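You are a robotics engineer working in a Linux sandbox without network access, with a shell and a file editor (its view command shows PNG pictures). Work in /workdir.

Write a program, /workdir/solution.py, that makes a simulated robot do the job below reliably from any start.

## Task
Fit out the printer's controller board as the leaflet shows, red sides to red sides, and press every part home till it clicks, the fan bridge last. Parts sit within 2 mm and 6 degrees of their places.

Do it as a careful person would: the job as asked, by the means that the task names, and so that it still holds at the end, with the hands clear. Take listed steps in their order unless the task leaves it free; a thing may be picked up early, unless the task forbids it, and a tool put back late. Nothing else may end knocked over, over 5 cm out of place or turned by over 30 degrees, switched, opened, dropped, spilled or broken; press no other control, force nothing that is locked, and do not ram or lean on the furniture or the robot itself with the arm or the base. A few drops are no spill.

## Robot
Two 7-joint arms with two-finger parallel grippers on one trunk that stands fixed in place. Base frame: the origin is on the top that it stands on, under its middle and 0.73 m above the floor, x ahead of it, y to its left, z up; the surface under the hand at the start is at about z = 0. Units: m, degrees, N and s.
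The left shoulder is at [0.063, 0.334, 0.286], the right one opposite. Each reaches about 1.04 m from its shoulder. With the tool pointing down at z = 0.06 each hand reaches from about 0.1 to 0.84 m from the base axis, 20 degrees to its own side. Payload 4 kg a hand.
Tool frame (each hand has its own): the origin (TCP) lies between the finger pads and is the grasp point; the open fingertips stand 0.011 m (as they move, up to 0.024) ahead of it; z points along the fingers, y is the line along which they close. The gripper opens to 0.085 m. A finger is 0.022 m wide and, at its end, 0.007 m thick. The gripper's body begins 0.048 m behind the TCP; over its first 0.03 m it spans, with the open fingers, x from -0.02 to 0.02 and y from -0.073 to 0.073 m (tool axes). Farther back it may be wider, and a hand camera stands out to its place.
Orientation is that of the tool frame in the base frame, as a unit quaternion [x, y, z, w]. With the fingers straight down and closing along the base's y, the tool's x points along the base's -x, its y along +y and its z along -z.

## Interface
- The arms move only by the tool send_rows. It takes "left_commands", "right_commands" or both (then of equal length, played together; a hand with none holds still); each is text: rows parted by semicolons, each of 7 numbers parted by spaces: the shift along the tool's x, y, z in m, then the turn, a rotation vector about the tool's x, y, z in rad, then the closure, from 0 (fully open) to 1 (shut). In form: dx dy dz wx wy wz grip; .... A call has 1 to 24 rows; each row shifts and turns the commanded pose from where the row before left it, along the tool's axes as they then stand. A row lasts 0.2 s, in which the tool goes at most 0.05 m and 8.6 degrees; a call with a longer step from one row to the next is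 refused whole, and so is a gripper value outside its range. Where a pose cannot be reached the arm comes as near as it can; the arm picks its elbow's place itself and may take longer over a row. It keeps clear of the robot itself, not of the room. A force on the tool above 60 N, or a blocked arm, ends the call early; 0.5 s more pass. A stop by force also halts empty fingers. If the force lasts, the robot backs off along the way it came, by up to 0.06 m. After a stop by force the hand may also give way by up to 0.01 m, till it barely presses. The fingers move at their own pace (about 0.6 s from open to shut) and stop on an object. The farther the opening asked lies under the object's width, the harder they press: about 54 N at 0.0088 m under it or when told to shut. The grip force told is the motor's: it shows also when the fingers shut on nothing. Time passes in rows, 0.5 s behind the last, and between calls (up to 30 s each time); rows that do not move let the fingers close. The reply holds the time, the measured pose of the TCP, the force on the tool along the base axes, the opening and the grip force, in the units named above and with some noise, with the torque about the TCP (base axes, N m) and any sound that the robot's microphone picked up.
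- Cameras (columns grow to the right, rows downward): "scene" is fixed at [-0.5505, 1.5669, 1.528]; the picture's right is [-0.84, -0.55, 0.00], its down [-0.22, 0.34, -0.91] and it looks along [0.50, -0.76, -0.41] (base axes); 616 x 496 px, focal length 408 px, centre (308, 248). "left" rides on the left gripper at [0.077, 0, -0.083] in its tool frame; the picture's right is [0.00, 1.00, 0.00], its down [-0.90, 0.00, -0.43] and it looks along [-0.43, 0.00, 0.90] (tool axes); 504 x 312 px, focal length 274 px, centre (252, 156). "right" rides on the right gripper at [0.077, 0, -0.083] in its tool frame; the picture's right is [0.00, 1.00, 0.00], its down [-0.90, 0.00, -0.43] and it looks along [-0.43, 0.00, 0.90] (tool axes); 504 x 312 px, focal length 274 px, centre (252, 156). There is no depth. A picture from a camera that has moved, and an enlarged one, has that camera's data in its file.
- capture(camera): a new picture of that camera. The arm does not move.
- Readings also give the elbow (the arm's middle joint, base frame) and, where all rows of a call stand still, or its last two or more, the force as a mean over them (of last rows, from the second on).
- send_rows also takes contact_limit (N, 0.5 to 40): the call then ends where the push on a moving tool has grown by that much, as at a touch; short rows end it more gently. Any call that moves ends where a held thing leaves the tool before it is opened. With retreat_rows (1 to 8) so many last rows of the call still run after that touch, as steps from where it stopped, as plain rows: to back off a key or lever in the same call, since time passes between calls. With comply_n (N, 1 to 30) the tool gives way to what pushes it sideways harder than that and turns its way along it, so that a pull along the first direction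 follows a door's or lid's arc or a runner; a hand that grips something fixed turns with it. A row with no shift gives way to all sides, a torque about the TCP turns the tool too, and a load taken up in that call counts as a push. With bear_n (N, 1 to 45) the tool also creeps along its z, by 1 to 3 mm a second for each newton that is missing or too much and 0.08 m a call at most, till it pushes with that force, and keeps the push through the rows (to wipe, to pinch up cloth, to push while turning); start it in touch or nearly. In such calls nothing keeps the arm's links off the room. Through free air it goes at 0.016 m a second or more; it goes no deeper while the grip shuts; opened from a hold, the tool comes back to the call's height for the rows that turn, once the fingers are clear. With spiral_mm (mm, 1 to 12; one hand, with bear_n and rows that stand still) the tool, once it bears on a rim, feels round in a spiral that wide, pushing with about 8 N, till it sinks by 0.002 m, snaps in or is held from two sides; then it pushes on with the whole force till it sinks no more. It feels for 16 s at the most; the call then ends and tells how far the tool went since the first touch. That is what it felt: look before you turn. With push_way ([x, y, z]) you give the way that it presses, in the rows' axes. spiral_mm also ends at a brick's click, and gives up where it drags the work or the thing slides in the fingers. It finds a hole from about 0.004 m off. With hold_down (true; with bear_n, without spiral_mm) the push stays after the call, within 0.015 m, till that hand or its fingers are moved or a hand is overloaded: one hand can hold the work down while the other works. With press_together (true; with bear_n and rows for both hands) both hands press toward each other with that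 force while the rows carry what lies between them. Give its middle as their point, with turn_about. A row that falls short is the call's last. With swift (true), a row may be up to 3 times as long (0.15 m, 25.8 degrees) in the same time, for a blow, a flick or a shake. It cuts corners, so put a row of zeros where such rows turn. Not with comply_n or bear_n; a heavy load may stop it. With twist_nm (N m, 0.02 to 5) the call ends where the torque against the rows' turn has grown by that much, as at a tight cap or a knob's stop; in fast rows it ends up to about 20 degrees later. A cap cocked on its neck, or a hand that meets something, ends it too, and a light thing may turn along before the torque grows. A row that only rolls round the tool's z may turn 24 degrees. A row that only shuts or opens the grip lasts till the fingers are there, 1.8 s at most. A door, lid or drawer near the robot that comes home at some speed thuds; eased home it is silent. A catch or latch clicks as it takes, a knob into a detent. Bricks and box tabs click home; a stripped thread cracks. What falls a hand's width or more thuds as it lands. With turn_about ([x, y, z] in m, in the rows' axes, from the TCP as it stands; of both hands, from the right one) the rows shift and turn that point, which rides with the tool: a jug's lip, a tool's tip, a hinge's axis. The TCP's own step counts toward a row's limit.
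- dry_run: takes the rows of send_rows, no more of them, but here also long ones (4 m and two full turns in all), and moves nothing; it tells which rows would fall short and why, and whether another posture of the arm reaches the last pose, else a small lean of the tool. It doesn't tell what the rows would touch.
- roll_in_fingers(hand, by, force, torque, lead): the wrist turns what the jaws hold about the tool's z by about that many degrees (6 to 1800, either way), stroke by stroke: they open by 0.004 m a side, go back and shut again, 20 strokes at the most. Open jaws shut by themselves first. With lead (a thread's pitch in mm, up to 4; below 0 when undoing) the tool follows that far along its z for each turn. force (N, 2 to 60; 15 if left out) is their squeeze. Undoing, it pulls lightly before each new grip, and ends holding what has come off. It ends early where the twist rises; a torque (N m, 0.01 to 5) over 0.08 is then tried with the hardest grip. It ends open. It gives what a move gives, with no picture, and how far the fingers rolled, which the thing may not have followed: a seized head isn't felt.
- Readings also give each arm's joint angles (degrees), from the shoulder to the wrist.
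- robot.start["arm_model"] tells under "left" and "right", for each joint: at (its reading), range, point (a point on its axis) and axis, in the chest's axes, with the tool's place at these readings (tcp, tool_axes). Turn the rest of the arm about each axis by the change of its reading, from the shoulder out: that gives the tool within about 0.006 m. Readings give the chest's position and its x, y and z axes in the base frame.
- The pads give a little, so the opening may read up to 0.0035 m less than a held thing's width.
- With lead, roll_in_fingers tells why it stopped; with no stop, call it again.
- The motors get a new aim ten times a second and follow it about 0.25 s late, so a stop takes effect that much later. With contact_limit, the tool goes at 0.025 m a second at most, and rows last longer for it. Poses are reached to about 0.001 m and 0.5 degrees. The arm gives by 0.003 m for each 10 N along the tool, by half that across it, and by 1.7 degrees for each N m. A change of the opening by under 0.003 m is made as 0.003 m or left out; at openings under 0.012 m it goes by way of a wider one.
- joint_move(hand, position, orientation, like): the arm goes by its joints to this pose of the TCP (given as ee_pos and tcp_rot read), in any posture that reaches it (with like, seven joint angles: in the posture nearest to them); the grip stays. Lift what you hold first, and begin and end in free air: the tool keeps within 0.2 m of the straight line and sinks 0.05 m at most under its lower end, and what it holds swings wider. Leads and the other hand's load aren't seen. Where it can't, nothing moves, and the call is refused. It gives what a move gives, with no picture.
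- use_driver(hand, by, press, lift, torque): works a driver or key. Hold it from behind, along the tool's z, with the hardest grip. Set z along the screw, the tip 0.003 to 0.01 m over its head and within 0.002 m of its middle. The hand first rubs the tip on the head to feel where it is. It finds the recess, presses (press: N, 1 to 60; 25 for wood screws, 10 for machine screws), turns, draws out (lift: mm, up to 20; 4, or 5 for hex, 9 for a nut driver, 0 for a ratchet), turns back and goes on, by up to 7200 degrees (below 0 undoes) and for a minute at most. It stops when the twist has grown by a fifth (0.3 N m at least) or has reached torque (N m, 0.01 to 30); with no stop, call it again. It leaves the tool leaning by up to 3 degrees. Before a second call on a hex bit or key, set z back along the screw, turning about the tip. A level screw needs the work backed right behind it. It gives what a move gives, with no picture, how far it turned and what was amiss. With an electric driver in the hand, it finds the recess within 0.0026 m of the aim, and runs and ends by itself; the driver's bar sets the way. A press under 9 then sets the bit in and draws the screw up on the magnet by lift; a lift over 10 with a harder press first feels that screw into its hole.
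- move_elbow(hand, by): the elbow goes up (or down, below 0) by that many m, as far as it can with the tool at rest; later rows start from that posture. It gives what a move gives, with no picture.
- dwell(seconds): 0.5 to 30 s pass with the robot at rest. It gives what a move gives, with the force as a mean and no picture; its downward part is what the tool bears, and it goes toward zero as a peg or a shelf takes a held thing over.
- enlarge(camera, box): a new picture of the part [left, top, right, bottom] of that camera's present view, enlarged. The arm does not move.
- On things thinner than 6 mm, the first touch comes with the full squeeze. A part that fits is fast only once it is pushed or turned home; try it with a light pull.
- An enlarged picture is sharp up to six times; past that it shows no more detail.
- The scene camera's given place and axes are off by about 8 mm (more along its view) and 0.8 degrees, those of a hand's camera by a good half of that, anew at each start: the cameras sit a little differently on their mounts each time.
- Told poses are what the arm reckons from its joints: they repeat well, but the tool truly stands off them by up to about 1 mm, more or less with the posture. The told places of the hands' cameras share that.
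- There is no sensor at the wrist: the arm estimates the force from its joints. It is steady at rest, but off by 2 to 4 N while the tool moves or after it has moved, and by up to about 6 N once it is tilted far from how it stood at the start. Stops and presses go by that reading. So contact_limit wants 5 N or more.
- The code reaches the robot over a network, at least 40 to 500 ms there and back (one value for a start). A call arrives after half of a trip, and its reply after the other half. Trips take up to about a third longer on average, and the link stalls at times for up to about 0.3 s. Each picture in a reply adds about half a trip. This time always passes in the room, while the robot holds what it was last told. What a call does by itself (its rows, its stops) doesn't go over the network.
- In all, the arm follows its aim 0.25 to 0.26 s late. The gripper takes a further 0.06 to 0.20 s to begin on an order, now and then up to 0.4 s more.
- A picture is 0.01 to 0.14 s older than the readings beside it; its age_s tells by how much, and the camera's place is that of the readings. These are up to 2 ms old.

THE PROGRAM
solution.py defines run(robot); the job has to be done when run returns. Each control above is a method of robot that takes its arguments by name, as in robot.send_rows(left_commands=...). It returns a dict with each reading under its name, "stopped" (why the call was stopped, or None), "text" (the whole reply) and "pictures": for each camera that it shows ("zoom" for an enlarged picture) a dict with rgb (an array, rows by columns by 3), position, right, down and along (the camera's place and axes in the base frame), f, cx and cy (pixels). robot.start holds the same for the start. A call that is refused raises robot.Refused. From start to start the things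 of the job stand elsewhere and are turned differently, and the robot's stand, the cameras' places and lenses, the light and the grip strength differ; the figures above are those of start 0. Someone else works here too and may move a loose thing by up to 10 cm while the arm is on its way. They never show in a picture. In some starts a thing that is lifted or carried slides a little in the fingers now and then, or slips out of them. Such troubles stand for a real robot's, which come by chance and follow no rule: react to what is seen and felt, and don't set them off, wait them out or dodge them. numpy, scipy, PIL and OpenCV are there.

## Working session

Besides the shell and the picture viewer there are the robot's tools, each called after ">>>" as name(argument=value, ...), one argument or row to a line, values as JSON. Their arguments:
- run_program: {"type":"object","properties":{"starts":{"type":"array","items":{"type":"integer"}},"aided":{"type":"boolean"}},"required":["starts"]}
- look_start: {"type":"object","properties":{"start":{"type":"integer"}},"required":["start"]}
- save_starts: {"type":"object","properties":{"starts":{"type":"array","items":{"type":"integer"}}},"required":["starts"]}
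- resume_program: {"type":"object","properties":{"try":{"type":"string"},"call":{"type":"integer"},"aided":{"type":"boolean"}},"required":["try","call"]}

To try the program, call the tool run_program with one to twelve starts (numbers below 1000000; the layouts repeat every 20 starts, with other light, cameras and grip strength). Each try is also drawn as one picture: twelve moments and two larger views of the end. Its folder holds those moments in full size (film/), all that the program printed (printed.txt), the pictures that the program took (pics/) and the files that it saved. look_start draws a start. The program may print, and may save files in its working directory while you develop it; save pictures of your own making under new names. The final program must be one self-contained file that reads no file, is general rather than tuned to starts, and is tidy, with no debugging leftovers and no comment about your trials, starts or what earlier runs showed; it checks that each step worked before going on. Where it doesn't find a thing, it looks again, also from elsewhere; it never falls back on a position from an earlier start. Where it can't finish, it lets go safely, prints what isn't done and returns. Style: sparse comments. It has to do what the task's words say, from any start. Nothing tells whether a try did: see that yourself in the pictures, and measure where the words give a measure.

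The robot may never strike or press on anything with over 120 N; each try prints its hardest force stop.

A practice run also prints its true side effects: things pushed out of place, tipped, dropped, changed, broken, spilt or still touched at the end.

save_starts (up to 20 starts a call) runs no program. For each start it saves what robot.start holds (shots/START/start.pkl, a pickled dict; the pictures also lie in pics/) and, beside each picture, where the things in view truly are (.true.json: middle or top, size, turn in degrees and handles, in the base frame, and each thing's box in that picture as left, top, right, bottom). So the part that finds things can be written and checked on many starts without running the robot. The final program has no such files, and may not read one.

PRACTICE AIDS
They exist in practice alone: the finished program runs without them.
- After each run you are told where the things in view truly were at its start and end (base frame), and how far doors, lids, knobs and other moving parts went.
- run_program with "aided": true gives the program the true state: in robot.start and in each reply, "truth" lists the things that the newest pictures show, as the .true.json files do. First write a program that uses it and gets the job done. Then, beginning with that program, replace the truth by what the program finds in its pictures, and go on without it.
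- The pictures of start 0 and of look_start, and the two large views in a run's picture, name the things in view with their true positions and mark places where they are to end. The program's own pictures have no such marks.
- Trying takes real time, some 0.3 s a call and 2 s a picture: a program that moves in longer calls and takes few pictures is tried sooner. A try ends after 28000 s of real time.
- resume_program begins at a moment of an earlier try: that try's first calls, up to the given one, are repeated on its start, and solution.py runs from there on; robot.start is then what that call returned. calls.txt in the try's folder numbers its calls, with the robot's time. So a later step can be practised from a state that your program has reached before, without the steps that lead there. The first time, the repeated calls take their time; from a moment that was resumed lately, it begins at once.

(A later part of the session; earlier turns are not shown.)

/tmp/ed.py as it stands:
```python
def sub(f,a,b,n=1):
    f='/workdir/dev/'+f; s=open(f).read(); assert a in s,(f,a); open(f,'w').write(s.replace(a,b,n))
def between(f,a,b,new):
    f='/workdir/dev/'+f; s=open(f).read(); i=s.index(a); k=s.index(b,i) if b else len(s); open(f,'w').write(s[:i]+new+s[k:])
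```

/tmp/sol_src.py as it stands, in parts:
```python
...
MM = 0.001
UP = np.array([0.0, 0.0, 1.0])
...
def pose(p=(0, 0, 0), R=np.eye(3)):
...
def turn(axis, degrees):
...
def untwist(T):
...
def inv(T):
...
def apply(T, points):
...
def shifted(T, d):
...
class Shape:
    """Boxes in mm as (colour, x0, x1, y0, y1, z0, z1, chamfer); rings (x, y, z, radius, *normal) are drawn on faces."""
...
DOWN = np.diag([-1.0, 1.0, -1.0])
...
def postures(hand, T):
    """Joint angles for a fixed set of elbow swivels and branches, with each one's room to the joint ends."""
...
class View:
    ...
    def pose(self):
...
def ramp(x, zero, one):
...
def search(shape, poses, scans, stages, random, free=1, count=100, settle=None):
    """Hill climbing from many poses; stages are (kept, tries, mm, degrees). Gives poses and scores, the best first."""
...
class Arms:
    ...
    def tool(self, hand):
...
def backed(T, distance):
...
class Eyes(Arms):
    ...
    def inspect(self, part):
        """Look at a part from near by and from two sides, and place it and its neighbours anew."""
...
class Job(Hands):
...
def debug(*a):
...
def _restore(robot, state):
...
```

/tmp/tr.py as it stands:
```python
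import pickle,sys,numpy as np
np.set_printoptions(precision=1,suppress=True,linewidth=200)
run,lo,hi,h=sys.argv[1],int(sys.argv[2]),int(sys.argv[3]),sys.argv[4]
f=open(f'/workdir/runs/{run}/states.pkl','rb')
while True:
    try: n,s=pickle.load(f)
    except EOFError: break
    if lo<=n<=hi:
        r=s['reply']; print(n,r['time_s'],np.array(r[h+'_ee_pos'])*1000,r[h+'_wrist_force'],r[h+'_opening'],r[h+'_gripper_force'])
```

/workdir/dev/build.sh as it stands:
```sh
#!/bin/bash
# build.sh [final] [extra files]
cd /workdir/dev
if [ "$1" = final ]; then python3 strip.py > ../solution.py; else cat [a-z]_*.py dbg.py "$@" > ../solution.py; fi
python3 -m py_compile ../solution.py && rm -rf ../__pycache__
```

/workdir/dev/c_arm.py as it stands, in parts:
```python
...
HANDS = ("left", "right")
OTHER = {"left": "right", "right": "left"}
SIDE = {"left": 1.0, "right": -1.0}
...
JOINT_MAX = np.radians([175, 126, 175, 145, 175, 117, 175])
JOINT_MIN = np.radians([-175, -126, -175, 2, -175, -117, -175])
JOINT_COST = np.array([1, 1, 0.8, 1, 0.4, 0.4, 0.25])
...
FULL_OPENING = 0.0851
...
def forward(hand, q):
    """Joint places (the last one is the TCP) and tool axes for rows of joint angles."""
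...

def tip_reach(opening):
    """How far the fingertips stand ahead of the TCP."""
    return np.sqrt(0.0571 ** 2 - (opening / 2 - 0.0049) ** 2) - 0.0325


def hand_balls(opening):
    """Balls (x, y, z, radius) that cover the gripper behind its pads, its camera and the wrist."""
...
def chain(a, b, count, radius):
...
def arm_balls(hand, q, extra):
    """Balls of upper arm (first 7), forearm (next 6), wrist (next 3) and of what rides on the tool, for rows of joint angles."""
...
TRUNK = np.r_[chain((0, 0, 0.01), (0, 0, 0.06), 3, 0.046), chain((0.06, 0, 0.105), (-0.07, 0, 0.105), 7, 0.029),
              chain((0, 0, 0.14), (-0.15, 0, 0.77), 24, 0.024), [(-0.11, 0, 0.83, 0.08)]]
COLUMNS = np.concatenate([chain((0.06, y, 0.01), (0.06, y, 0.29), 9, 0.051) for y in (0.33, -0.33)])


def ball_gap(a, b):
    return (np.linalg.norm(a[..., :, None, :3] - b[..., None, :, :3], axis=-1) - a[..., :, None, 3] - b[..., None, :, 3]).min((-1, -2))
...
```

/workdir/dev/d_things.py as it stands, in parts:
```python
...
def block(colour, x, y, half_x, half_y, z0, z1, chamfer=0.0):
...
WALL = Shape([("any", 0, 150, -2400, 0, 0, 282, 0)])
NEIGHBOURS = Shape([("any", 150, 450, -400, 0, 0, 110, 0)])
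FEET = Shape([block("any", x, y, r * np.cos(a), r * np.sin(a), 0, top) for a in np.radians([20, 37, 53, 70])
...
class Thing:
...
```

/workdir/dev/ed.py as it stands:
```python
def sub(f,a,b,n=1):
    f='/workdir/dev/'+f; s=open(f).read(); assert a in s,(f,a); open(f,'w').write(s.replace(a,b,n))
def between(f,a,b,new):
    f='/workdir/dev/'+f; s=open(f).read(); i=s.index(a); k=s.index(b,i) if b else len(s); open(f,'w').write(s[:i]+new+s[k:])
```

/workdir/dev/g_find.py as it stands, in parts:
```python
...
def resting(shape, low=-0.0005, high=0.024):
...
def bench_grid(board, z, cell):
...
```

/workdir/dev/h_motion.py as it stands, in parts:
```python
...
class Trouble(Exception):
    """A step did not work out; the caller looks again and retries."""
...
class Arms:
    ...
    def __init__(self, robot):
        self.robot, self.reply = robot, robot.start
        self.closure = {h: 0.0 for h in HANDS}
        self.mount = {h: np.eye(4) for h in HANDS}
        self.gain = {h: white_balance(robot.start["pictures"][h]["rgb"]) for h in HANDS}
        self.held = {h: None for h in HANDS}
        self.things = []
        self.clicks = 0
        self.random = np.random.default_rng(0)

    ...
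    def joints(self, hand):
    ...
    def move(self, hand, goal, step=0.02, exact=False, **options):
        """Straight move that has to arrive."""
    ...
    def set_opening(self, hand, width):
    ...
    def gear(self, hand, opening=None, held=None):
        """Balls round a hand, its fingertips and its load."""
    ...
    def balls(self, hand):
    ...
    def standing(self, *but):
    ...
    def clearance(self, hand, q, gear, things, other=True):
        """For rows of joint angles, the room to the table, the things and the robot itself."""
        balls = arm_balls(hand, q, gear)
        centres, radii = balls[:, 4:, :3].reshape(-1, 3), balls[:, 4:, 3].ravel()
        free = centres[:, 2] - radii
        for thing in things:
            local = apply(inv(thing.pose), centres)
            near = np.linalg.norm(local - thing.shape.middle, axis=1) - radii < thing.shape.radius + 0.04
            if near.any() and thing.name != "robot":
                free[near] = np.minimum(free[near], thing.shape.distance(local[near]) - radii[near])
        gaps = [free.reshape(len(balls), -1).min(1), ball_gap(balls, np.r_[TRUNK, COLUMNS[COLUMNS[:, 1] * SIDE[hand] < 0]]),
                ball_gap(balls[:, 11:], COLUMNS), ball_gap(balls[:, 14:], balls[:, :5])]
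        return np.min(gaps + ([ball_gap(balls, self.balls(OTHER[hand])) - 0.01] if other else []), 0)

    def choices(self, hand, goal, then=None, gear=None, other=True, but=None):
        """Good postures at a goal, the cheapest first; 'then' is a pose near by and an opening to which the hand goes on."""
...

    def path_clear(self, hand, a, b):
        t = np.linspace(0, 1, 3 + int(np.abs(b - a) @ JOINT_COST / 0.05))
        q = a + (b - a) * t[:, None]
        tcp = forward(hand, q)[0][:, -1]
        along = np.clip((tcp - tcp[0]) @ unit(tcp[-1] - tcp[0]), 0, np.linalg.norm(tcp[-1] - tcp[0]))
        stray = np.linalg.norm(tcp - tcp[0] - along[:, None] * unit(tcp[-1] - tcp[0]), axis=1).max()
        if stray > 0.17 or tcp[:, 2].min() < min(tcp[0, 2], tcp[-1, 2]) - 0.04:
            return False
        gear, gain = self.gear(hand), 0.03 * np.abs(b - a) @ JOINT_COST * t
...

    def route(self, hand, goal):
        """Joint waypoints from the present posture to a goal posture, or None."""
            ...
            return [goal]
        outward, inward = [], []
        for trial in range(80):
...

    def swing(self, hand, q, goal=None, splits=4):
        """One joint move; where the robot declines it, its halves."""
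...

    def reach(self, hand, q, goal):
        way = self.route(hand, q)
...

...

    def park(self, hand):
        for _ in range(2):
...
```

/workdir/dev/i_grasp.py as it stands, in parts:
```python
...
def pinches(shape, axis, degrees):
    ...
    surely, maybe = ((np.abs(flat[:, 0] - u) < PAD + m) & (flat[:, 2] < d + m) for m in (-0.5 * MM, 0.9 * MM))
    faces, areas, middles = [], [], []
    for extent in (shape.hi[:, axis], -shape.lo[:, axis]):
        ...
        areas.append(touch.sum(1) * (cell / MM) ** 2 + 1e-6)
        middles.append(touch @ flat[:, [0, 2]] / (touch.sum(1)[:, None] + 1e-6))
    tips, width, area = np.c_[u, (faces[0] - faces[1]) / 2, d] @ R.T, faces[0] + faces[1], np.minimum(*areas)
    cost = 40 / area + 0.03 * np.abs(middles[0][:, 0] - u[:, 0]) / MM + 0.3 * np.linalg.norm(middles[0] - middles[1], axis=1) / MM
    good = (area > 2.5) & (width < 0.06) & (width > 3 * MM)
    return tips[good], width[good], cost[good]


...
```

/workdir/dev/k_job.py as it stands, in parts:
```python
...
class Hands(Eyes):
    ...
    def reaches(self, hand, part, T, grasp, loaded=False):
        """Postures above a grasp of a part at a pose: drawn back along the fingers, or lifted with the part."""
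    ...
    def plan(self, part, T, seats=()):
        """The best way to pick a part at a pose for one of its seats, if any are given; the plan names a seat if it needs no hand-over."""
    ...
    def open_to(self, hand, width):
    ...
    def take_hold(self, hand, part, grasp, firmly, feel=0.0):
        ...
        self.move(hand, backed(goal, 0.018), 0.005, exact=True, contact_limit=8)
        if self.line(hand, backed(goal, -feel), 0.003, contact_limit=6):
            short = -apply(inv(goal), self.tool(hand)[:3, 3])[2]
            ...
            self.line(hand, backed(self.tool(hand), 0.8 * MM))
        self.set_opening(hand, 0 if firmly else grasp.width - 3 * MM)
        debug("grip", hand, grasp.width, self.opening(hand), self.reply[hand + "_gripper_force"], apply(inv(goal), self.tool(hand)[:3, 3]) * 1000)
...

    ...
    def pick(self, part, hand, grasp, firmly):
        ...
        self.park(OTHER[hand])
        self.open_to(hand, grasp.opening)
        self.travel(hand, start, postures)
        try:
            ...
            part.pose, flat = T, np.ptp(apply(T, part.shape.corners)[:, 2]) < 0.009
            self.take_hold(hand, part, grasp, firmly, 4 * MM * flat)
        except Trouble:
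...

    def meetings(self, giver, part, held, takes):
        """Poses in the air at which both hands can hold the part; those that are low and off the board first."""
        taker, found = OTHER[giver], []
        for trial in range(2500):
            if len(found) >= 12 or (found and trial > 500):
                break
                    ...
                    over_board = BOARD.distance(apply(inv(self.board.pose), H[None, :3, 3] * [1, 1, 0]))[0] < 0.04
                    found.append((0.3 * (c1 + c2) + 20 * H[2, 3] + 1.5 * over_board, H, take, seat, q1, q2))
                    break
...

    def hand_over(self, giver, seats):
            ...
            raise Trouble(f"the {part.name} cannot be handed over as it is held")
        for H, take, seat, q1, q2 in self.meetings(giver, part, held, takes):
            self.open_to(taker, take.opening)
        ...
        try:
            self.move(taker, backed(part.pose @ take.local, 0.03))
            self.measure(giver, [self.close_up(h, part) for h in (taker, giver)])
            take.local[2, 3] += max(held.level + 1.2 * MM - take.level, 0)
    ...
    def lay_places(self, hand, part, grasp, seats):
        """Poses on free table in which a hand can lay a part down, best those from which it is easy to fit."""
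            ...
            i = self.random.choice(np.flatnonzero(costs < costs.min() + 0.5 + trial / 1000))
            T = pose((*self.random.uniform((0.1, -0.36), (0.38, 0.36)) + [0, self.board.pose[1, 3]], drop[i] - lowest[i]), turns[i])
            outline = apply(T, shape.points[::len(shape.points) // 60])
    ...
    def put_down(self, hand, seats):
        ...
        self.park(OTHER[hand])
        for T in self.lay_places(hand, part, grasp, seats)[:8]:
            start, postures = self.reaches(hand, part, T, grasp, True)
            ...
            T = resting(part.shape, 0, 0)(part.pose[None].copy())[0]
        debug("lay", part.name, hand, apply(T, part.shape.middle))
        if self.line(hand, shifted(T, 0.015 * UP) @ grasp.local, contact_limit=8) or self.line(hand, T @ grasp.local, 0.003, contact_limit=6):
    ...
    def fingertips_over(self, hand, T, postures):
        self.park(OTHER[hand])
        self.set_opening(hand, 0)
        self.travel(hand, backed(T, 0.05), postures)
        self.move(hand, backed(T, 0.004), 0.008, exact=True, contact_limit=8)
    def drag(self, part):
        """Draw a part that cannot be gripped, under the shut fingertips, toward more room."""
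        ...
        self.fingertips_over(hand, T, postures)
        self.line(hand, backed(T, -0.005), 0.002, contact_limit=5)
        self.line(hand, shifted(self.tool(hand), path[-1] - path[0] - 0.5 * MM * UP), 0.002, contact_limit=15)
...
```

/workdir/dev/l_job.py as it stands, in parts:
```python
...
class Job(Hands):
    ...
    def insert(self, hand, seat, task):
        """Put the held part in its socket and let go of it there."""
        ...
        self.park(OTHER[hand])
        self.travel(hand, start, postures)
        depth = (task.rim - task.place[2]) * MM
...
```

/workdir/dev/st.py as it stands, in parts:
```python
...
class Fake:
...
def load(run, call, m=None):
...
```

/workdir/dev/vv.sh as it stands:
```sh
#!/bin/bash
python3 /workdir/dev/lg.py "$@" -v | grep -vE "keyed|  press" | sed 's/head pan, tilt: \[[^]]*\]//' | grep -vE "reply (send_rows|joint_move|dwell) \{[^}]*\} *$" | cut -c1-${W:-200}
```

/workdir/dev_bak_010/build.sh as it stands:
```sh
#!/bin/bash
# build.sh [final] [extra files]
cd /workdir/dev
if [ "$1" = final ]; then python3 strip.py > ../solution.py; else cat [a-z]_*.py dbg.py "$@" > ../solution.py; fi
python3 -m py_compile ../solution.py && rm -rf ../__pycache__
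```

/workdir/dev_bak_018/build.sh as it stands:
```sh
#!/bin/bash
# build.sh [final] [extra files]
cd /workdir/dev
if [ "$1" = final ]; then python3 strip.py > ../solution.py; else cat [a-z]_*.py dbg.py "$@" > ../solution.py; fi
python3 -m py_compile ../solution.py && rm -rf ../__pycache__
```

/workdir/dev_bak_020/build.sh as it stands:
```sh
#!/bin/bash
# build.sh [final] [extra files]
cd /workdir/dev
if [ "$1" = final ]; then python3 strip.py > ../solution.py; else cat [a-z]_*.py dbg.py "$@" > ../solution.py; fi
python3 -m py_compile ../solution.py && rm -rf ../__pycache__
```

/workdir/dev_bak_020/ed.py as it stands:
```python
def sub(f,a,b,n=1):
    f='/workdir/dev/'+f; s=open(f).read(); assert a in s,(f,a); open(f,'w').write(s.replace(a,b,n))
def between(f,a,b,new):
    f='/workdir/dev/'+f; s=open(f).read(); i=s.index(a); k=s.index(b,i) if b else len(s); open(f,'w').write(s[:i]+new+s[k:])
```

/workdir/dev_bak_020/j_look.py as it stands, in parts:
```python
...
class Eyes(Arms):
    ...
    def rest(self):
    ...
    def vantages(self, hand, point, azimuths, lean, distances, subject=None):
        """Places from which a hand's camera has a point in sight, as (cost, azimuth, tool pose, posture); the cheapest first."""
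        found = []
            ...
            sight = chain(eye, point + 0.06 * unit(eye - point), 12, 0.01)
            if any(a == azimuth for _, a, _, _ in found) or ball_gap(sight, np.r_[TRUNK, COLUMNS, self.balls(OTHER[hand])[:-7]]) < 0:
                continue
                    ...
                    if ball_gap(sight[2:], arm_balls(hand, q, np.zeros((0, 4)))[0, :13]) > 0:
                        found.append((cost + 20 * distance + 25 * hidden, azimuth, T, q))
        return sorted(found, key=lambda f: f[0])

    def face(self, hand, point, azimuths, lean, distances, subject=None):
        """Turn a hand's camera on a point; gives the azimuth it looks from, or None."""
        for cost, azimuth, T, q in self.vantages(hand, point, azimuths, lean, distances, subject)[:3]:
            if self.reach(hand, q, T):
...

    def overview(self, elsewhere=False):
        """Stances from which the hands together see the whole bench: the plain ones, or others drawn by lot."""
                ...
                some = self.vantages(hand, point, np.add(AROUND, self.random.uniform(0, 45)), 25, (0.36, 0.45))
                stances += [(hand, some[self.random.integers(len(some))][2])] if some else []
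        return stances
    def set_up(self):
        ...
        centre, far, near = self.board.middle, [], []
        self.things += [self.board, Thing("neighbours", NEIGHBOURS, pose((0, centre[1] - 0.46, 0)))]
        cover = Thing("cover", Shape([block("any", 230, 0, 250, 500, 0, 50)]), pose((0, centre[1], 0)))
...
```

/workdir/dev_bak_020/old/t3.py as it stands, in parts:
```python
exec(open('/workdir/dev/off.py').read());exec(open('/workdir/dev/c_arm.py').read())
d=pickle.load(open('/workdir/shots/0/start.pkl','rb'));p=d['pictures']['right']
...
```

View /workdir/pics/v.png

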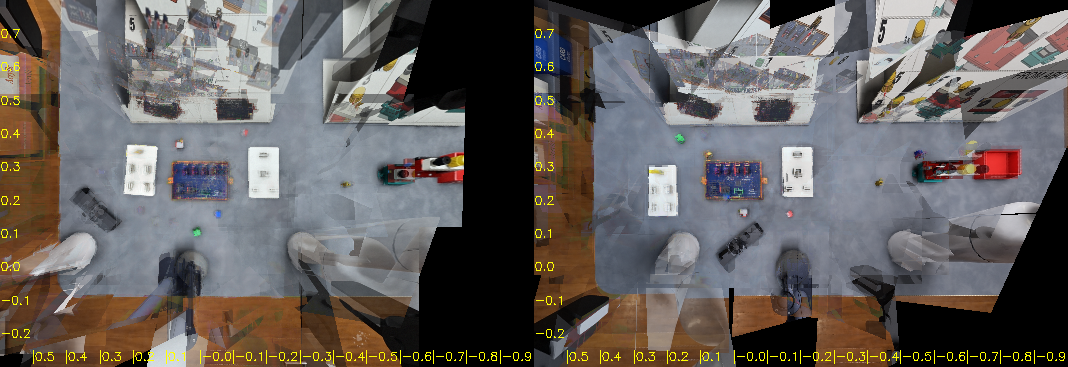

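```bash
cd /workdir/dev && grep -n "self.reach(\|\.route(\|withdraw\|bench_grid" *_*.py | cut -c1-170 && python3 - <<'E'
from ed import *
sub('c_arm.py','''def tip_reach(''','''def pinned(hand, q, points):
    """Joint angles near the given rows that have the TCP at the given points."""
    for _ in range(6):
        tcp = forward(hand, q)[0][:, -1]
        slopes = np.stack([forward(hand, q + MM * axis)[0][:, -1] - tcp for axis in np.eye(7)], 2) / MM
        step = (np.linalg.pinv(slopes) @ (points - tcp)[..., None])[..., 0]
        q = np.clip(q + step.clip(-0.3, 0.3), JOINT_MIN + 0.15, JOINT_MAX - 0.1)
    return q


def tip_reach(''')
sub('c_arm.py','''COLUMNS = np.concatenate([chain((0.06, y, 0.01), (0.06, y, 0.29), 9, 0.051) for y in (0.33, -0.33)])
''','''COLUMNS = np.concatenate([chain((0.06, y, 0.01), (0.06, y, 0.29), 9, 0.051) for y in (0.33, -0.33)])
PARKED = np.radians([-50, 12, 0, 92, 0, 76, 0])
PARKED_BALLS = {hand: arm_balls(hand, PARKED, hand_balls(FULL_OPENING))[0] for hand in HANDS}
''')
sub('h_motion.py','''        self.things = []
''','''        self.trail = {h: [] for h in HANDS}
        self.things = []
''')
sub('h_motion.py','''        """For rows of joint angles, the room to the table, the things and the robot itself."""''','''        """For rows of joint angles, the room to the table, the things and the robot, with the other arm as it stands or parked."""''')
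sub('h_motion.py','''        gaps = [free.reshape(len(balls), -1).min(1), ball_gap(balls, np.r_[TRUNK, COLUMNS[COLUMNS[:, 1] * SIDE[hand] < 0]]),
                ball_gap(balls[:, 11:], COLUMNS), ball_gap(balls[:, 14:], balls[:, :5])]
        return np.min(gaps + ([ball_gap(balls, self.balls(OTHER[hand])) - 0.01] if other else []), 0)
''','''        return np.min([free.reshape(len(balls), -1).min(1), ball_gap(balls, np.r_[TRUNK, COLUMNS[COLUMNS[:, 1] * SIDE[hand] < 0]]),
                       ball_gap(balls[:, 11:], COLUMNS), ball_gap(balls[:, 14:], balls[:, :5]),
                       ball_gap(balls, self.balls(OTHER[hand]) if other else PARKED_BALLS[OTHER[hand]]) - 0.01], 0)
''')
sub('h_motion.py','def path_clear(self, hand, a, b):','def path_clear(self, hand, a, b, slack=0.17):')
sub('h_motion.py','if stray > 0.17 or','if stray > slack or')
between('h_motion.py','    def route(self, hand, goal):','        outward, inward','''    def plain_route(self, hand, goal):
        """Joint waypoints to a posture, or None; a load is kept low and near the straight line, where a fall does the least harm."""
        start, slack = self.joints(hand), 0.04 if self.held[hand] else 0.17
        if self.path_clear(hand, start, goal, slack):
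            return [goal]
        a, b = forward(hand, np.array([start, goal]))[0][:, -1]
        t = np.linspace(0, 1, 3 + int(np.abs(goal - start) @ JOINT_COST / 1.2))[1:-1, None]
        for level in (0.11, 0.135, 0.16, 0.2):
            line = np.maximum(a + (b - a) * t, (0.14, -1, level))
            way = pinned(hand, start + (goal - start) * t, line)
            on_line = np.abs(forward(hand, way)[0][:, -1] - line).max() < 0.03
            if on_line and self.clearance(hand, way, self.gear(hand), self.standing()).min() > 0.022:
                if all(self.path_clear(hand, *leg, slack) for leg in zip([start, *way], [*way, goal])):
                    return [*way, goal]
        return None

    def roundabout_route(self, hand, goal):
        start = self.joints(hand)
        if self.path_clear(hand, start, goal):
            return [goal]
''')
between('h_motion.py','    def reach(self, hand, q, goal):','    def park(self','''    def reach(self, hand, options, roundabout=True):
        """Go to the first of the options (posture, pose, ...) to which there is a way, a plain one if any; gives that option."""
        for router, some in ((self.plain_route, options), (self.roundabout_route, options[:4 * roundabout])):
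            for option in some:
                start, way = self.joints(hand), router(hand, option[0])
                if way and all(self.swing(hand, via) for via in way[:-1]) and self.swing(hand, *option[:2]):
                    self.trail[hand] += [start, *way[:-1]]
                    return option
        return None

    def travel(self, hand, goal, postures):
        """Go to a pose through free air, in one of the given postures; the other arm makes way if it has to."""
        for last in (False, True):
            free = [(q, goal) for _, q in postures if self.clearance(hand, q, self.gear(hand), [])[0] > 0]
            if self.reach(hand, free[:12], last):
                return
            self.park(OTHER[hand])
        raise Trouble(f"no way for the {hand} arm")

    def withdraw(self, hand):
        """Try to take an arm out to its own side, if need be by the way that it came."""
        parked, trail = np.r_[PARKED[:6], self.joints(hand)[6].clip(-2.8, 2.8)], self.trail[hand]
        while np.abs(self.joints(hand) - parked)[:6].max() > 0.15 and not self.reach(hand, [(parked, None)]):
            if not trail or not self.path_clear(hand, self.joints(hand), trail[-1]) or not self.swing(hand, trail.pop()):
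                return False
            if len(trail) > 12:
                del trail[:-12]
        trail.clear()
        return True

''')
sub('h_motion.py','''            if len(trail) > 12:
                del trail[:-12]
''','')
E
```

```text
g_find.py:87:def bench_grid(board, z, cell):
g_find.py:99:    grids, heat = np.array([bench_grid(board, z, 0.002) for z in (0.005, 0.013, 0.021, 0.032)]), 0
g_find.py:193:    grid, r = bench_grid(board, 0.043, 0.002), np.hypot(*np.indices((25, 25)) - 12) * 2
h_motion.py:190:        way = self.route(hand, q)
h_motion.py:197:                if self.clearance(hand, q, self.gear(hand), [])[0] > 0 and self.reach(hand, q, goal):
h_motion.py:202:    def withdraw(self, hand):
h_motion.py:209:        return any(self.reach(hand, q, T) for _, q, T in ways[:4])
h_motion.py:213:            if self.withdraw(hand) or (not self.held[OTHER[hand]] and self.withdraw(OTHER[hand]) and self.withdraw(hand)):
j_look.py:68:            if self.reach(hand, q, T):
j_look.py:76:            if any(self.reach(hand, q, T) for _, q in self.choices(hand, T)[:4]):
k_job.py:155:            if self.reach(giver, q1, H @ held.local) and self.reach(taker, q2, backed(H @ take.local, 0.09)):
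k_job.py:202:            if any(self.reach(hand, q, start) for _, q in postures[:2]):
```

```bash
cd /workdir/dev && python3 - <<'E'
from ed import *
between('h_motion.py','    def reach(self, hand, options','    def withdraw(self','''    def reach(self, hand, options):
        """Go to the first of the options (posture, pose, ...) to which there is a way, a plain one if any; gives that option."""
        for router, some in ((self.plain_route, options[:12]), (self.roundabout_route, options[:4])):
            for option in some:
                start, way = self.joints(hand), router(hand, option[0])
                if way and all(self.swing(hand, via) for via in way[:-1]) and self.swing(hand, *option[:2]):
                    self.trail[hand] += [start, *way[:-1]]
                    return option
        return None

    def travel(self, hand, goal, postures):
        """Go to a pose through free air in one of the given postures, the other arm having made way."""
        self.park(OTHER[hand])
        if not self.reach(hand, [(q, goal) for _, q in postures]):
            raise Trouble(f"no way for the {hand} arm")

''')
between('j_look.py','        for cost, azimuth, T, q in self.vantages(','    def overview','''        reached = self.reach(hand, self.vantages(hand, point, azimuths, lean, distances, subject)[:3])
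        if reached:
            self.rest()
        return reached and reached[2]

    def visit(self, stances):
        for hand, T in stances:
            self.park(OTHER[hand])
            if self.reach(hand, [(q, T) for _, q in self.choices(hand, T)[:4]]):
                self.rest()
                yield hand

''')
sub('j_look.py','as (cost, azimuth, tool pose, posture); the cheapest first','as (posture, tool pose, azimuth, cost); the cheapest first')
sub('j_look.py','if any(a == azimuth for _, a, _, _ in found) or','if any(a == azimuth for _, _, a, _ in found) or')
sub('j_look.py','''found.append((cost + 20 * distance + 25 * hidden, azimuth, T, q))
        return sorted(found, key=lambda f: f[0])''','''found.append((q, T, azimuth, cost + 20 * distance + 25 * hidden))
        return sorted(found, key=lambda f: f[3])''')
sub('j_look.py','some[self.random.integers(len(some))][2])','some[self.random.integers(len(some))][1])')
sub('j_look.py','Thing("neighbours", NEIGHBOURS, pose((0, centre[1] - 0.46, 0)))','Thing("neighbours", NEIGHBOURS, pose((0, centre[1], 0)))')
sub('d_things.py','''NEIGHBOURS = Shape([("any", 150, 450, -400, 0, 0, 110, 0)])''','''NEIGHBOURS = Shape([block("any", 250, -430, 13, 13, 0, 25), block("any", 277, -595, 48, 78, 0, 105), block("any", 300, -770, 52, 55, 0, 35)])''')
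sub('g_find.py','''def bench_grid(board, z, cell):
    x, y = np.meshgrid(np.arange(-0.08, 0.5, cell), board.pose[1, 3] + np.arange(-0.4, 0.4, cell), indexing="ij")''','''def bench_grid(board, z):
    x, y = np.meshgrid(np.arange(-0.085, 0.58, 0.002), board.pose[1, 3] + np.arange(-0.66, 0.415, 0.002), indexing="ij")''')
sub('g_find.py','bench_grid(board, z, 0.002) for','bench_grid(board, z) for')
sub('g_find.py','bench_grid(board, 0.043, 0.002)','bench_grid(board, 0.043)')

between('k_job.py','        for H, take, seat, q1, q2 in self.meetings(','        try:\n            self.move(taker','''        meetings = self.meetings(giver, part, held, takes)
        while True:
            meeting = self.reach(giver, meetings)
            if not meeting:
                raise Trouble("the hands find no place to meet")
            *_, posture, take, seat = meeting
            self.open_to(taker, take.opening)
            if self.reach(taker, [(posture, backed(part.pose @ take.local, 0.09))]):
                break
            meetings = [m for m in meetings if m is not meeting]
''')
sub('k_job.py','''"""Poses in the air at which both hands can hold the part; those that are low and off the board first."""''','''"""Ways for both hands to hold the part: the giver's posture and pose, the taker's posture, grasp and seat; low ones off the board first."""''')
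sub('k_job.py','''found.append((0.3 * (c1 + c2) + 20 * H[2, 3] + 1.5 * over_board, H, take, seat, q1, q2))''','''found.append((0.4 * c1 + 0.2 * c2 + 35 * H[2, 3] + 1.5 * over_board, q1, H @ held.local, q2, take, seat))''')
sub('k_job.py','if len(found) >= 12 or (found and trial > 500):','if len(found) >= 24 or (found and trial > 600):')
between('k_job.py','        for T in self.lay_places(hand, part, grasp, seats)[:8]:','        debug("lay"','''        ways = [(T, *self.reaches(hand, part, T, grasp, True)) for T in self.lay_places(hand, part, grasp, seats)[:6]]
        reached = self.reach(hand, [(q, start, T) for T, start, postures in ways for _, q in postures[:2]])
        T = reached[2] if reached else resting(part.shape, 0, 0)(part.pose[None].copy())[0]
''')
sub('k_job.py','self.random.uniform((0.1, -0.36), (0.38, 0.36))','self.random.uniform((0.11, -0.35), (0.38, 0.3))')
sub('k_job.py','''        self.park(OTHER[hand])
        self.open_to(hand, grasp.opening)
        self.travel(''','''        self.open_to(hand, grasp.opening)
        self.travel(''')
sub('k_job.py','''        self.park(OTHER[hand])
        self.set_opening(hand, 0)
''','''        self.set_opening(hand, 0)
''')
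sub('l_job.py','''        self.park(OTHER[hand])
        self.travel(hand, start, postures)''','''        self.travel(hand, start, postures)''')
E
cat > /tmp/t4.py <<'E'
import pickle,sys,re,glob,numpy as np,time
sys.path.insert(0,'/workdir/dev'); import st
m=st.lib(); m.debug=lambda *a:None
for h in m.HANDS: print(m.forward(h,m.PARKED)[0][0,-1],m.forward(h,m.PARKED)[1][0,:,2])
res=[]
for d in sorted(sum((glob.glob(f'/workdir/runs/{r}*') for r in sys.argv[1:]),[])):
    S={}
    with open(d+'/states.pkl','rb') as f:
        while True:
            try: n,s=pickle.load(f); S[n]=s
            except EOFError: break
    calls={int(l.split()[0]):l.split()[3] for l in open(d+'/calls.txt') if l[0].isdigit()}
    n=0; out=[]
    while n<max(S)-3:
        n+=1
        if n not in S or calls.get(n+1)!='joint_move': continue
        for h in m.HANDS:
            q=lambda k:np.radians(S[k]['reply'][h+'_joint angles'])
            if S[n]['held'][h] and n+1 in S and np.abs(q(n+1)-q(n)).max()>0.05:
                e=n+1
                while calls.get(e+1)=='joint_move' and e+1 in S and np.abs(q(e+1)-q(e)).max()>0.05: e+=1
                if S[e]['reply'][h+'_gripper_force']>5:
                    j=m._restore(st.Fake(),S[n])
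                    for t in j.things:
                        if t.name=='neighbours': t.pose[1,3]+=0.46
                    t0=time.time(); way=j.plain_route(h,q(e)); dt=time.time()-t0
                    top=lambda W:max(m.forward(h,a+(b-a)*np.linspace(0,1,15)[:,None])[0][:,-1,2].max() for a,b in zip(W,W[1:]))
                    old=top([q(k) for k in range(n,e+1)]); ends=max(m.forward(h,q(k))[0][0,-1,2] for k in(n,e))
                    out.append(f"{old*100:.0f}>"+(f"{top([q(n),*way])*100:.0f}({len(way)})" if way else f"NO[{n} e{ends*100:.0f}]")); res.append(bool(way))
                n=e-1; break
    print(d[-10:],' '.join(out))
print(np.mean(res))
E
python3 /tmp/t4.py 020_start0 020_start1 021_start15 021_start17
```

```text
[0.313 0.63  0.312] [-0. -0. -1.]
[ 0.313 -0.63   0.312] [-0.  0. -1.]
020_start0 26>14(5) 15>15(4) 18>NO[216 e16] 17>17(5) 12>12(1) 15>14(4) 20>12(3) 13>13(1) 12>13(3) 13>13(3) 11>11(4) 16>20(4) 16>15(4) 22>NO[790 e17] 10>11(3) 31>17(4) 23>NO[913 e18] 13>13(1) 28>13(4) 11>11(3) 13>12(3) 13>13(1) 17>17(1)
020_start1 23>12(3) 12>12(4) 25>12(5) 22>13(4) 16>16(1) 18>18(1) 17>17(4) 19>15(3) 17>17(1) 25>14(5) 14>14(3) 10>10(1) 13>12(3) 13>13(1) 18>16(3) 13>13(1) 17>17(1) 16>16(4) 14>14(1) 17>17(1)
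20_start13 18>14(4) 17>12(4) 30>20(3) 13>13(3) 15>14(4) 13>13(1) 14>NO[541 e10] 17>16(3) 10>11(3) 12>12(1) 15>15(1) 37>33(4) 13>13(1) 12>12(4) 13>13(1) 19>19(1) 19>19(4) 12>12(1) 13>13(1) 13>13(1) 17>17(1)
20_start19 20>14(3) 15>15(1) 12>NO[218 e12] 24>NO[237 e13] 16>12(4) 17>13(4) 11>11(1) 12>11(4) 20>12(4) 18>18(1) 17>17(4) 42>16(4) 11>11(1) 28>18(5) 13>13(4) 19>13(4) 22>11(4) 12>12(4) 14>14(1) 17>17(3)
21_start15 24>11(5) 14>14(1) 17>17(4) 18>18(1) 15>11(3) 35>11(4) 38>12(5) 10>10(1) 17>13(4) 23>NO[465 e13] 11>11(4) 14>20(4) 26>11(2) 16>16(3) 21>16(3) 20>15(4) 18>18(5) 19>19(3) 25>NO[791 e19] 34>13(4) 16>NO[1011 e13] 13>13(1) 17>17(1)
21_start17 15>11(3) 14>12(5) 27>13(4) 14>14(1) 19>11(3) 14>12(5) 16>16(4) 18>14(4) 19>14(3) 10>10(1) 13>11(4) 32>11(5) 17>17(3) 26>18(4) 29>12(3) 36>22(5) 10>10(1) 15>14(4) 16>16(1) 14>14(1)
0.9291338582677166
```

```bash
cd /workdir && python3 /tmp/tr.py 021_start3 1450 1460 right; python3 /tmp/tr.py 021_start3 1762 1772 right; W=260 dev/vv.sh 021_start3 1449 1462;  W=260 dev/vv.sh 021_start3 1761 1772
```

```text
1450 3104.8 [ 82.7 101.4 113.6] [2.4, -1.7, 0.3] 0.0 43.4
1451 3110.6 [106.9  97.7 237.8] [0.6, -0.2, -1.0] 0.0 43.8
1452 3114.4 [21.4 67.7 91. ] [1.7, -0.7, 0.9] 0.0 43.0
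1453 3117.4 [21.2 67.3 44.6] [1.0, -2.0, 0.7] 0.0 42.8
1454 3118.9 [21.2 67.3 44.8] [1.4, -0.7, -0.2] 0.0 43.3
1455 3120.4 [21.  68.3 45.8] [1.0, 0.3, -1.0] 0.0 43.0
1456 3121.8 [21.2 67.4 44.9] [1.3, -1.3, -0.4] 0.0 43.5
1457 3124.1 [21.7 66.9 43.6] [1.4, -0.4, -0.6] 0.0 43.7
1458 3129.5 [  0.9 100.3  42.6] [1.6, -2.1, 0.8] 0.0 43.4
1459 3131.3 [  0.7 100.9 103.5] [0.8, -0.4, -1.4] 0.0 42.8
1460 3133.7 [  0.7 100.8 103.1] [0.7, -0.4, -1.4] 0.0852 0.1
1762 3697.8 [ 82.1 100.7 113.7] [2.1, -0.9, -0.7] 0.0 43.3
1763 3700.0 [ 36.2 139.1 230.9] [3.3, 0.7, -0.5] 0.0 43.0
1764 3707.2 [21.3 67.3 90.8] [1.6, -0.1, 1.4] 0.0 43.6
1765 3710.3 [21.1 67.  45.9] [1.3, -0.8, 0.1] 0.0 43.8
1766 3711.8 [22.  68.3 45.1] [2.8, 0.1, 0.3] 0.0 43.6
1767 3713.2 [21.1 67.5 45.2] [2.1, -1.6, -0.4] 0.0 42.6
1768 3714.6 [21.1 67.4 45.1] [2.0, -1.6, -0.5] 0.0 43.3
1769 3716.8 [21.8 68.  40.6] [1.2, -2.0, 0.1] 0.0 42.7
1770 3722.3 [-9.4 92.7 40.9] [1.8, -2.6, -0.1] 0.0 43.5
1771 3724.2 [ -9.7  92.8 101.2] [2.4, -3.4, 0.4] 0.0 43.1
1772 3726.8 [ -9.7  92.7 100.8] [2.4, -3.4, 0.1] 0.0852 0.0
1449 #101 inspect relay 0.7 change [-0.0 0.1 -0.2 0.3 -0.0 1.4]
1449 drag relay right [0.021 0.068 0.017] [0.001 0.102 0.017]
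1761 #109 inspect relay 0.7 change [-0.1 -0.4 0.2 0.1 -0.0 1.9 ]
1761 drag relay right [0.021 0.068 0.017] [-0.009 0.093 0.017]
```

```bash
cd /workdir && grep -E "^\[(145[0-9]|176[2-9]|1770|143[5-9]|154[2-6]) " runs/021_start3/log.txt | cut -c1-330; grep -n "reply" runs/021_start3/log.txt | awk -F'[][ ]' '$2>1300 && $2<1600' | head -3; ls runs/021_start3 | grep -v "^f\|things"
```

```text
[1439 3064s] grip right 0.022 0.0184 0.0 [-0.407 -0.49  -3.961]
[1546 3346s] grip left 0.022 0.0187 0.0 [-0.292  0.554 -6.002]
422:[1343 2876s]   reply send_rows {} head pan, tilt: [8.6, 67.9] | heard: snap
424:[1344 2878s]   reply send_rows {} head pan, tilt: [8.6, 67.9]
455:[1402 2987s]   reply send_rows {} head pan, tilt: [8.6, 67.9] | heard: snap
calls.txt
log.txt
pics
printed.txt
solution.py
states.pkl
```

```bash
cd /workdir && cat > /tmp/probe_dry.py <<'E'

def run(robot):
    j = Job(robot)
    rnd, out = np.random.default_rng(1), []
    for hand in HANDS:
        j.move(hand, shifted(j.tool(hand), UP * max(0.37 - j.tool(hand)[2, 3], 0)), 0.04)
    for hand in HANDS:
        j.park(OTHER[hand])
        T0 = pose((0.24, 0.05 * SIDE[hand], 0.3), DOWN)
        j.travel(hand, T0, j.choices(hand, T0))
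        j.set_opening(hand, 0.03)
        for k in range(260):
            c = [(0, 0), (0, 0), (0.06, 0.33), (0.06, -0.33)][k % 4]
            a, r = rnd.uniform(-2, 2), rnd.uniform(0.06, 0.13)
            p = np.array([c[0] + r * np.cos(a), c[1] + r * np.sin(a), 0.03])
            R = turn(turn(UP, rnd.uniform(0, 360))[:, 0], rnd.choice([0, 15, 30])) @ turn(UP, rnd.uniform(-170, 170)) @ DOWN
            goal = pose(p, R)
            out_dir = np.array([np.cos(a), np.sin(a), 0])
            far = shifted(goal, 0.12 * out_dir)
            poses = [j.tool(hand), shifted(far, 0.15 * UP), far] + [shifted(goal, d * out_dir) for d in np.arange(0.11, -0.001, -0.01)]
            rows = [[*untwist(inv(A) @ B), j.closure[hand]] for A, B in zip(poses, poses[1:])]
            for row, A, B in zip(rows, poses, poses[1:]):
                row[:3] = (inv(A) @ B)[:3, 3]
            try:
                text = robot.dry_run(**{hand + "_commands": "; ".join(" ".join(f"{v:.6f}" for v in row) for row in rows)})["text"]
            except robot.Refused as e:
                text = "REFUSED " + str(e)
            out.append((hand, poses, text))
    _pickle.dump(out, open("dry.pkl", "wb"))
E
dev/build.sh /tmp/probe_dry.py
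```

```text
(no output)
```

>>> run_program(
  starts=[3],
)

```text
start 3: the program ran to its end; ended at 210 s after 528 calls; force stops 0; side effects: none; picture: runs/022_start3/film.png
truly, at the start (base frame, m): blue motor driver middle [0.111, -0.056, 0.007], turned -135.0 degrees; blue motor driver middle [0.153, 0.152, 0.007], turned -102.0 degrees; blue motor driver middle [0.375, -0.146, 0.007], turned -77.0 degrees; gold motor driver middle [0.196, 0.247, 0.007], turned -50.0 degrees; grey relay middle [0.049, -0.174, 0.008], turned -71.0 degrees; green terminal plug middle [0.18, -0.131, 0.007], turned 11.0 degrees; memory stick middle [0.34, 0.165, 0.028], turned -90.0 degrees; fan bridge middle [0.363, 0.023, 0.022], turned -82.0 degrees; controller leaflet middle [0.529, -0.025, 0.133], turned -90.0 degrees; fuse holder middle [0.285, -0.215, 0.008], turned -90.0 degrees; driver holder middle [0.285, 0.165, 0.008], turned -90.0 degrees; gearbox leaflet middle [0.731, -0.005, 0.133], turned 90.0 degrees; new drive gear middle [0.25, -0.455, 0.01], turned -90.0 degrees
truly, at the end (base frame, m): blue motor driver middle [0.111, -0.056, 0.007], turned -135.0 degrees; blue motor driver middle [0.153, 0.152, 0.007], turned -102.0 degrees; blue motor driver middle [0.375, -0.146, 0.007], turned -77.0 degrees; gold motor driver middle [0.196, 0.247, 0.007], turned -50.0 degrees; red fuse middle [0.159, 0.108, 0.002], turned -162.0 degrees; blue fuse middle [0.212, -0.002, 0.014], turned 98.0 degrees; grey relay middle [0.049, -0.174, 0.008], turned -71.0 degrees; green terminal plug middle [0.18, -0.131, 0.007], turned 11.0 degrees; memory stick middle [0.34, 0.165, 0.028], turned -90.0 degrees; fan bridge middle [0.363, 0.023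, 0.022], turned -82.0 degrees; fuse holder middle [0.285, -0.215, 0.008], turned -90.0 degrees; controller leaflet middle [0.529, -0.025, 0.133], turned -90.0 degrees; driver holder middle [0.285, 0.165, 0.008], turned -90.0 degrees
```

```bash
cd /workdir && cat > /tmp/t5.py <<'E'
import pickle,sys,re,collections,numpy as np
D=pickle.load(open('/workdir/runs/022_start3/dry.pkl','rb'))
for d in D[:4]: print(d[2][:600],'\n')
print(collections.Counter(re.sub(r'[-\d.]+','#',d[2])[:70] for d in D).most_common(5))
E
python3 /tmp/t5.py
```

```text
every row is in reach 

every row is in reach 

left hand would fall short: row 1, 2, 3, 4, 5, 6, 7, 8, 9, 10, 11, 12, 13, 14 (row 1: joint 4 at its end (1 is at the shoulder); short by 0.072 m and 26.0 degrees; no clear posture reaches the last pose from here) 

left hand would fall short: row 1, 2, 3, 4, 5, 6, 7, 8, 9, 10, 11, 12, 13, 14 (row 1: joint 4 at its end (1 is at the shoulder); short by 0.132 m and 8.0 degrees; no clear posture reaches the last pose from here) 

[('right hand would fall short: row #, #, #, #, #, #, #, #, #, #, #, #, #', 108), ('left hand would fall short: row #, #, #, #, #, #, #, #, #, #, #, #, #,', 83), ('every row is in reach', 76), ('left hand would fall short: row #, #, #, #, #, #, #, #, #, #, #, #, # ', 23), ('right hand would fall short: row #, # (row #: the arm would meet the r', 16)]
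```

```bash
cd /workdir && cat > /tmp/t5.py <<'E'
import pickle,sys,re,collections,numpy as np
sys.path.insert(0,'/workdir/dev'); import st
m=st.lib()
D=pickle.load(open('/workdir/runs/022_start3/dry.pkl','rb'))
def gaps(hand,T):
    B=m.hand_balls(0.03); B=np.c_[m.apply(T,B[:,:3]),B[:,3]]
    W=m.chain(m.apply(T,(0,0,-0.3095)),m.apply(T,(0,0,-0.142)),4,0.044)
    B=np.r_[B,W]
    G=[np.linalg.norm(B[:,None,:3]-O[None,:,:3],axis=2)-B[:,3:]-O[:,3] for O in (m.TRUNK,m.COLUMNS)]
    k=int(G[1].min()<G[0].min()); i,o=np.unravel_index(G[k].argmin(),G[k].shape)
    return k,G[k].min(),i,o
ok=[];bad=[]
for hand,poses,text in D:
    f=re.search(r'\(row (\d+): (.*?); short by ([\d.]+) m',text)
    first=int(f[1]) if f else len(poses)
    if first<=3: continue
    last=poses[first-1]; ok.append(gaps(hand,last))
    if f and "body" in f[2]:
        bad.append((*gaps(hand,poses[first]),float(f[3])))
for k in (0,1):
    print('trunk' if k==0 else 'columns')
    print(' ok min gaps',np.sort([g[1]*1000 for g in ok if g[0]==k])[:20].round())
    b=sorted([g for g in bad if g[0]==k],key=lambda g:-g[1]-g[4])
    print(' bad (gap at failing row, short, hand ball, obstacle)',[(round(g[1]*1000),round(g[4]*1000),int(g[2]),int(g[3])) for g in b])
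E
python3 /tmp/t5.py
```

```text
trunk
 ok min gaps [-49. -43. -42. -40. -39. -39. -38. -38. -37. -37. -36. -36. -35. -35. -35. -34. -34. -33. -33. -32.]
 bad (gap at failing row, short, hand ball, obstacle) [(27, 8, 14, 16), (19, 10, 10, 9), (21, 7, 7, 9), (7, 10, 14, 17), (5, 10, 12, 6), (4, 9, 2, 2), (3, 9, 14, 16), (0, 9, 10, 8), (-5, 10, 14, 17), (-6, 9, 10, 4), (-6, 8, 14, 17), (-2, 4, 1, 2), (-13, 10, 14, 16), (-14, 9, 4, 11), (-9, 4, 6, 2), (-13, 7, 12, 2), (-14, 8, 12, 7), (-17, 11, 2, 2), (-18, 11, 4, 12), (-18, 11, 9, 12), (-14, 6, 4, 12), (-19, 11, 2, 2), (-18, 10, 12, 10), (-18, 10, 12, 2), (-18, 9, 12, 6), (-23, 13, 10, 3), (-22, 12, 2, 8), (-15, 5, 1, 3), (-22, 11, 12, 7), (-23, 12, 12, 9), (-20, 9, 9, 11), (-24, 12, 2, 4), (-18, 6, 7, 2), (-24, 11, 12, 5), (-21, 8, 8, 3), (-23, 10, 12, 7), (-23, 10, 3, 3), (-22, 9, 10, 3), (-24, 10, 15, 14), (-23, 9, 14, 15), (-25, 11, 12, 3), (-19, 4, 9, 11), (-27, 11, 12, 5), (-26, 9, 12, 7), (-21, 4, 12, 7), (-25, 8, 9, 11), (-27, 9, 12, 7), (-28, 10, 13, 4), (-23, 5, 8, 3), (-31, 12, 12, 5), (-29, 10, 12, 10), (-31, 12, 10, 3), (-25, 5, 12, 5), (-33, 11, 10, 3), (-28, 6, 10, 3), (-33, 9, 12, 9), (-30, 6, 12, 4), (-30, 6, 7, 4), (-30, 5, 8, 3), (-35, 10, 3, 3), (-37, 11, 12, 4), (-36, 10, 3, 3), (-33, 4, 2, 4), (-42, 13, 8, 3), (-40, 11, 8, 3), (-41, 11, 8, 3), (-43, 13, 13, 3), (-40, 9, 12, 4), (-45, 11, 3, 3), (-44, 9, 8, 3), (-49, 13, 10, 3), (-41, 5, 10, 3), (-42, 5, 3, 3), (-48, 10, 3, 3), (-45, 4, 3, 3), (-51, 10, 8, 3)]
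columns
 ok min gaps [-7. -5. -4. -4. -2. -2. -2. -2. -0.  1.  1.  1.  2.  2.  3.  3.  4.  4.  4.  4.]
 bad (gap at failing row, short, hand ball, obstacle) [(7, 10, 5, 10), (2, 10, 2, 12), (6, 5, 5, 1), (1, 9, 2, 11), (-3, 12, 2, 11), (3, 5, 4, 5), (-2, 10, 9, 14), (0, 8, 4, 14), (2, 5, 6, 2), (-6, 13, 9, 5), (2, 5, 2, 2), (-2, 9, 7, 3), (1, 5, 9, 5), (1, 5, 4, 14), (-6, 11, 12, 12), (0, 5, 5, 1), (-5, 10, 2, 2), (-9, 13, 2, 2), (-7, 11, 9, 5), (-9, 13, 4, 5), (-5, 8, 4, 5), (-1, 4, 4, 5), (-8, 11, 2, 12), (-9, 12, 12, 4), (-1, 4, 7, 12), (-4, 7, 9, 5), (-2, 4, 5, 10), (-9, 11, 9, 5), (-2, 4, 12, 13), (-4, 5, 12, 3), (-4, 5, 9, 5), (-5, 6, 7, 12), (-6, 6, 12, 13), (-11, 11, 12, 12), (-13, 13, 2, 3), (-7, 6, 12, 12), (-12, 10, 12, 3), (-12, 9, 12, 12), (-14, 11, 12, 4), (-15, 9, 12, 12), (-13, 7, 12, 12)]
```

```bash
cd /workdir/dev && python3 - <<'E'
from ed import *
between('k_job.py','        if self.line(hand, backed(goal, -feel), 0.003','        self.set_opening(hand, 0 if firmly','''        touched = self.line(hand, backed(goal, -feel), 0.003, contact_limit=6)
        short = -apply(inv(goal), self.tool(hand)[:3, 3])[2]
        debug("touched", hand, bool(touched), feel, short / MM)
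        if short > 2.5 * MM:
            raise Trouble(f"something is in the way of the {hand} hand")
        if touched or feel:
            self.line(hand, backed(self.tool(hand), 0.8 * MM + (0 if touched else feel + short)))
''')
sub('k_job.py','4 * MM * flat','5 * MM * flat')
sub('i_grasp.py','''    faces, areas, middles = [], [], []''','''    faces, areas, middles, depths = [], [], [], []''')
sub('i_grasp.py','''        middles.append(touch @''','''        depths.append(d[:, 0] - np.where(touch > 0, flat[:, 2], 1).min(1))
        middles.append(touch @''')
sub('i_grasp.py','''    good = (area > 2.5)''','''    cost += 5 * ramp(np.minimum(*depths), 3.6 * MM, 2 * MM)
    good = (area > 2.5)''')
between('k_job.py','''        self.line(hand, backed(T, -0.005), 0.002, contact_limit=5)''',None,'''        if self.line(hand, backed(T, -0.006), 0.002, contact_limit=7):
            self.line(hand, shifted(self.tool(hand), path[-1] - path[0]), 0.002, bear_n=6, contact_limit=15)
            part.pose, part.views = shifted(part.pose, (self.tool(hand) - T)[:3, 3] * [1, 1, 0]), []
        self.move(hand, backed(self.tool(hand), 0.06))
''')
E
cat > /tmp/probe_drag.py <<'E'

def probe(j):
    for t in j.things:
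        if t.name == "neighbours":
            t.pose[1, 3] += 0.46
    for name in ("red fuse", "blue fuse", "relay", "gold driver"):
        part = next(t for t in j.things if t.name == name and t.loose)
        try:
            j.inspect(part)
            debug("before", part.middle, j.plan(part, part.pose).cost)
            j.drag(part)
            debug("expected", part.middle)
            j.inspect(part)
            debug("after", part.middle, j.plan(part, part.pose).cost)
        except Trouble as e:
            debug("TROUBLE", e)
E
cd /workdir; python3 dev/st.py 020_start19 353 /tmp/probe_drag.py; sed -n 350,355p runs/020_start19/calls.txt
```

```text
350 722.0 s enlarge
351 722.4 s enlarge
352 724.3 s send_rows
353 730.0 s joint_move
354 738.6 s joint_move
355 740.0 s dwell
```

>>> resume_program(
  try="020_start19",
  call=353,
)

```text
start 19: the program ran to its end; ended at 986 s after 88 calls; force stops 0; side effects: none; picture: runs/023_start19/film.png
truly, at the start (base frame, m): blue motor driver middle [0.266, 0.251, 0.007], turned -101.0 degrees; blue motor driver middle [0.414, 0.18, 0.007], turned 4.0 degrees; blue motor driver middle [0.119, 0.069, 0.007], turned -58.0 degrees; gold motor driver middle [0.148, 0.12, 0.007], turned 117.0 degrees; blue fuse middle [0.399, -0.102, 0.002], turned 119.0 degrees; grey relay middle [0.33, -0.304, 0.008], turned 13.0 degrees; green terminal plug middle [0.182, -0.298, 0.012], turned 18.0 degrees; memory stick middle [0.323, 0.17, 0.028], turned -85.0 degrees; fan bridge middle [0.373, 0.005, 0.022], turned -74.0 degrees; controller leaflet middle [0.529, -0.025, 0.133], turned -90.0 degrees; driver holder middle [0.268, 0.166, 0.008], turned -85.0 degrees; fuse holder middle [0.198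, -0.258, 0.008], turned -83.0 degrees; gearbox leaflet middle [0.731, -0.005, 0.133], turned 90.0 degrees
truly, at the end (base frame, m): blue motor driver middle [0.286, -0.011, 0.025], turned -90.0 degrees; blue motor driver middle [0.286, -0.039, 0.03], turned -90.0 degrees; blue motor driver middle [0.286, 0.017, 0.025], turned -90.0 degrees; gold motor driver middle [0.143, 0.119, 0.007], turned 106.0 degrees; blue fuse middle [0.354, -0.106, 0.002], turned 120.0 degrees; grey relay middle [0.348, -0.268, 0.008], turned 14.0 degrees; green terminal plug middle [0.182, -0.298, 0.012], turned 18.0 degrees; memory stick middle [0.323, 0.17, 0.028], turned -85.0 degrees; fan bridge middle [0.373, 0.005, 0.022], turned -74.0 degrees; driver holder middle [0.268, 0.166, 0.008], turned -85.0 degrees; fuse holder middle [0.198, -0.258, 0.008], turned -83.0 degrees; controller leaflet middle [0.529, -0.025, 0.133], turned -90.0 degrees
```

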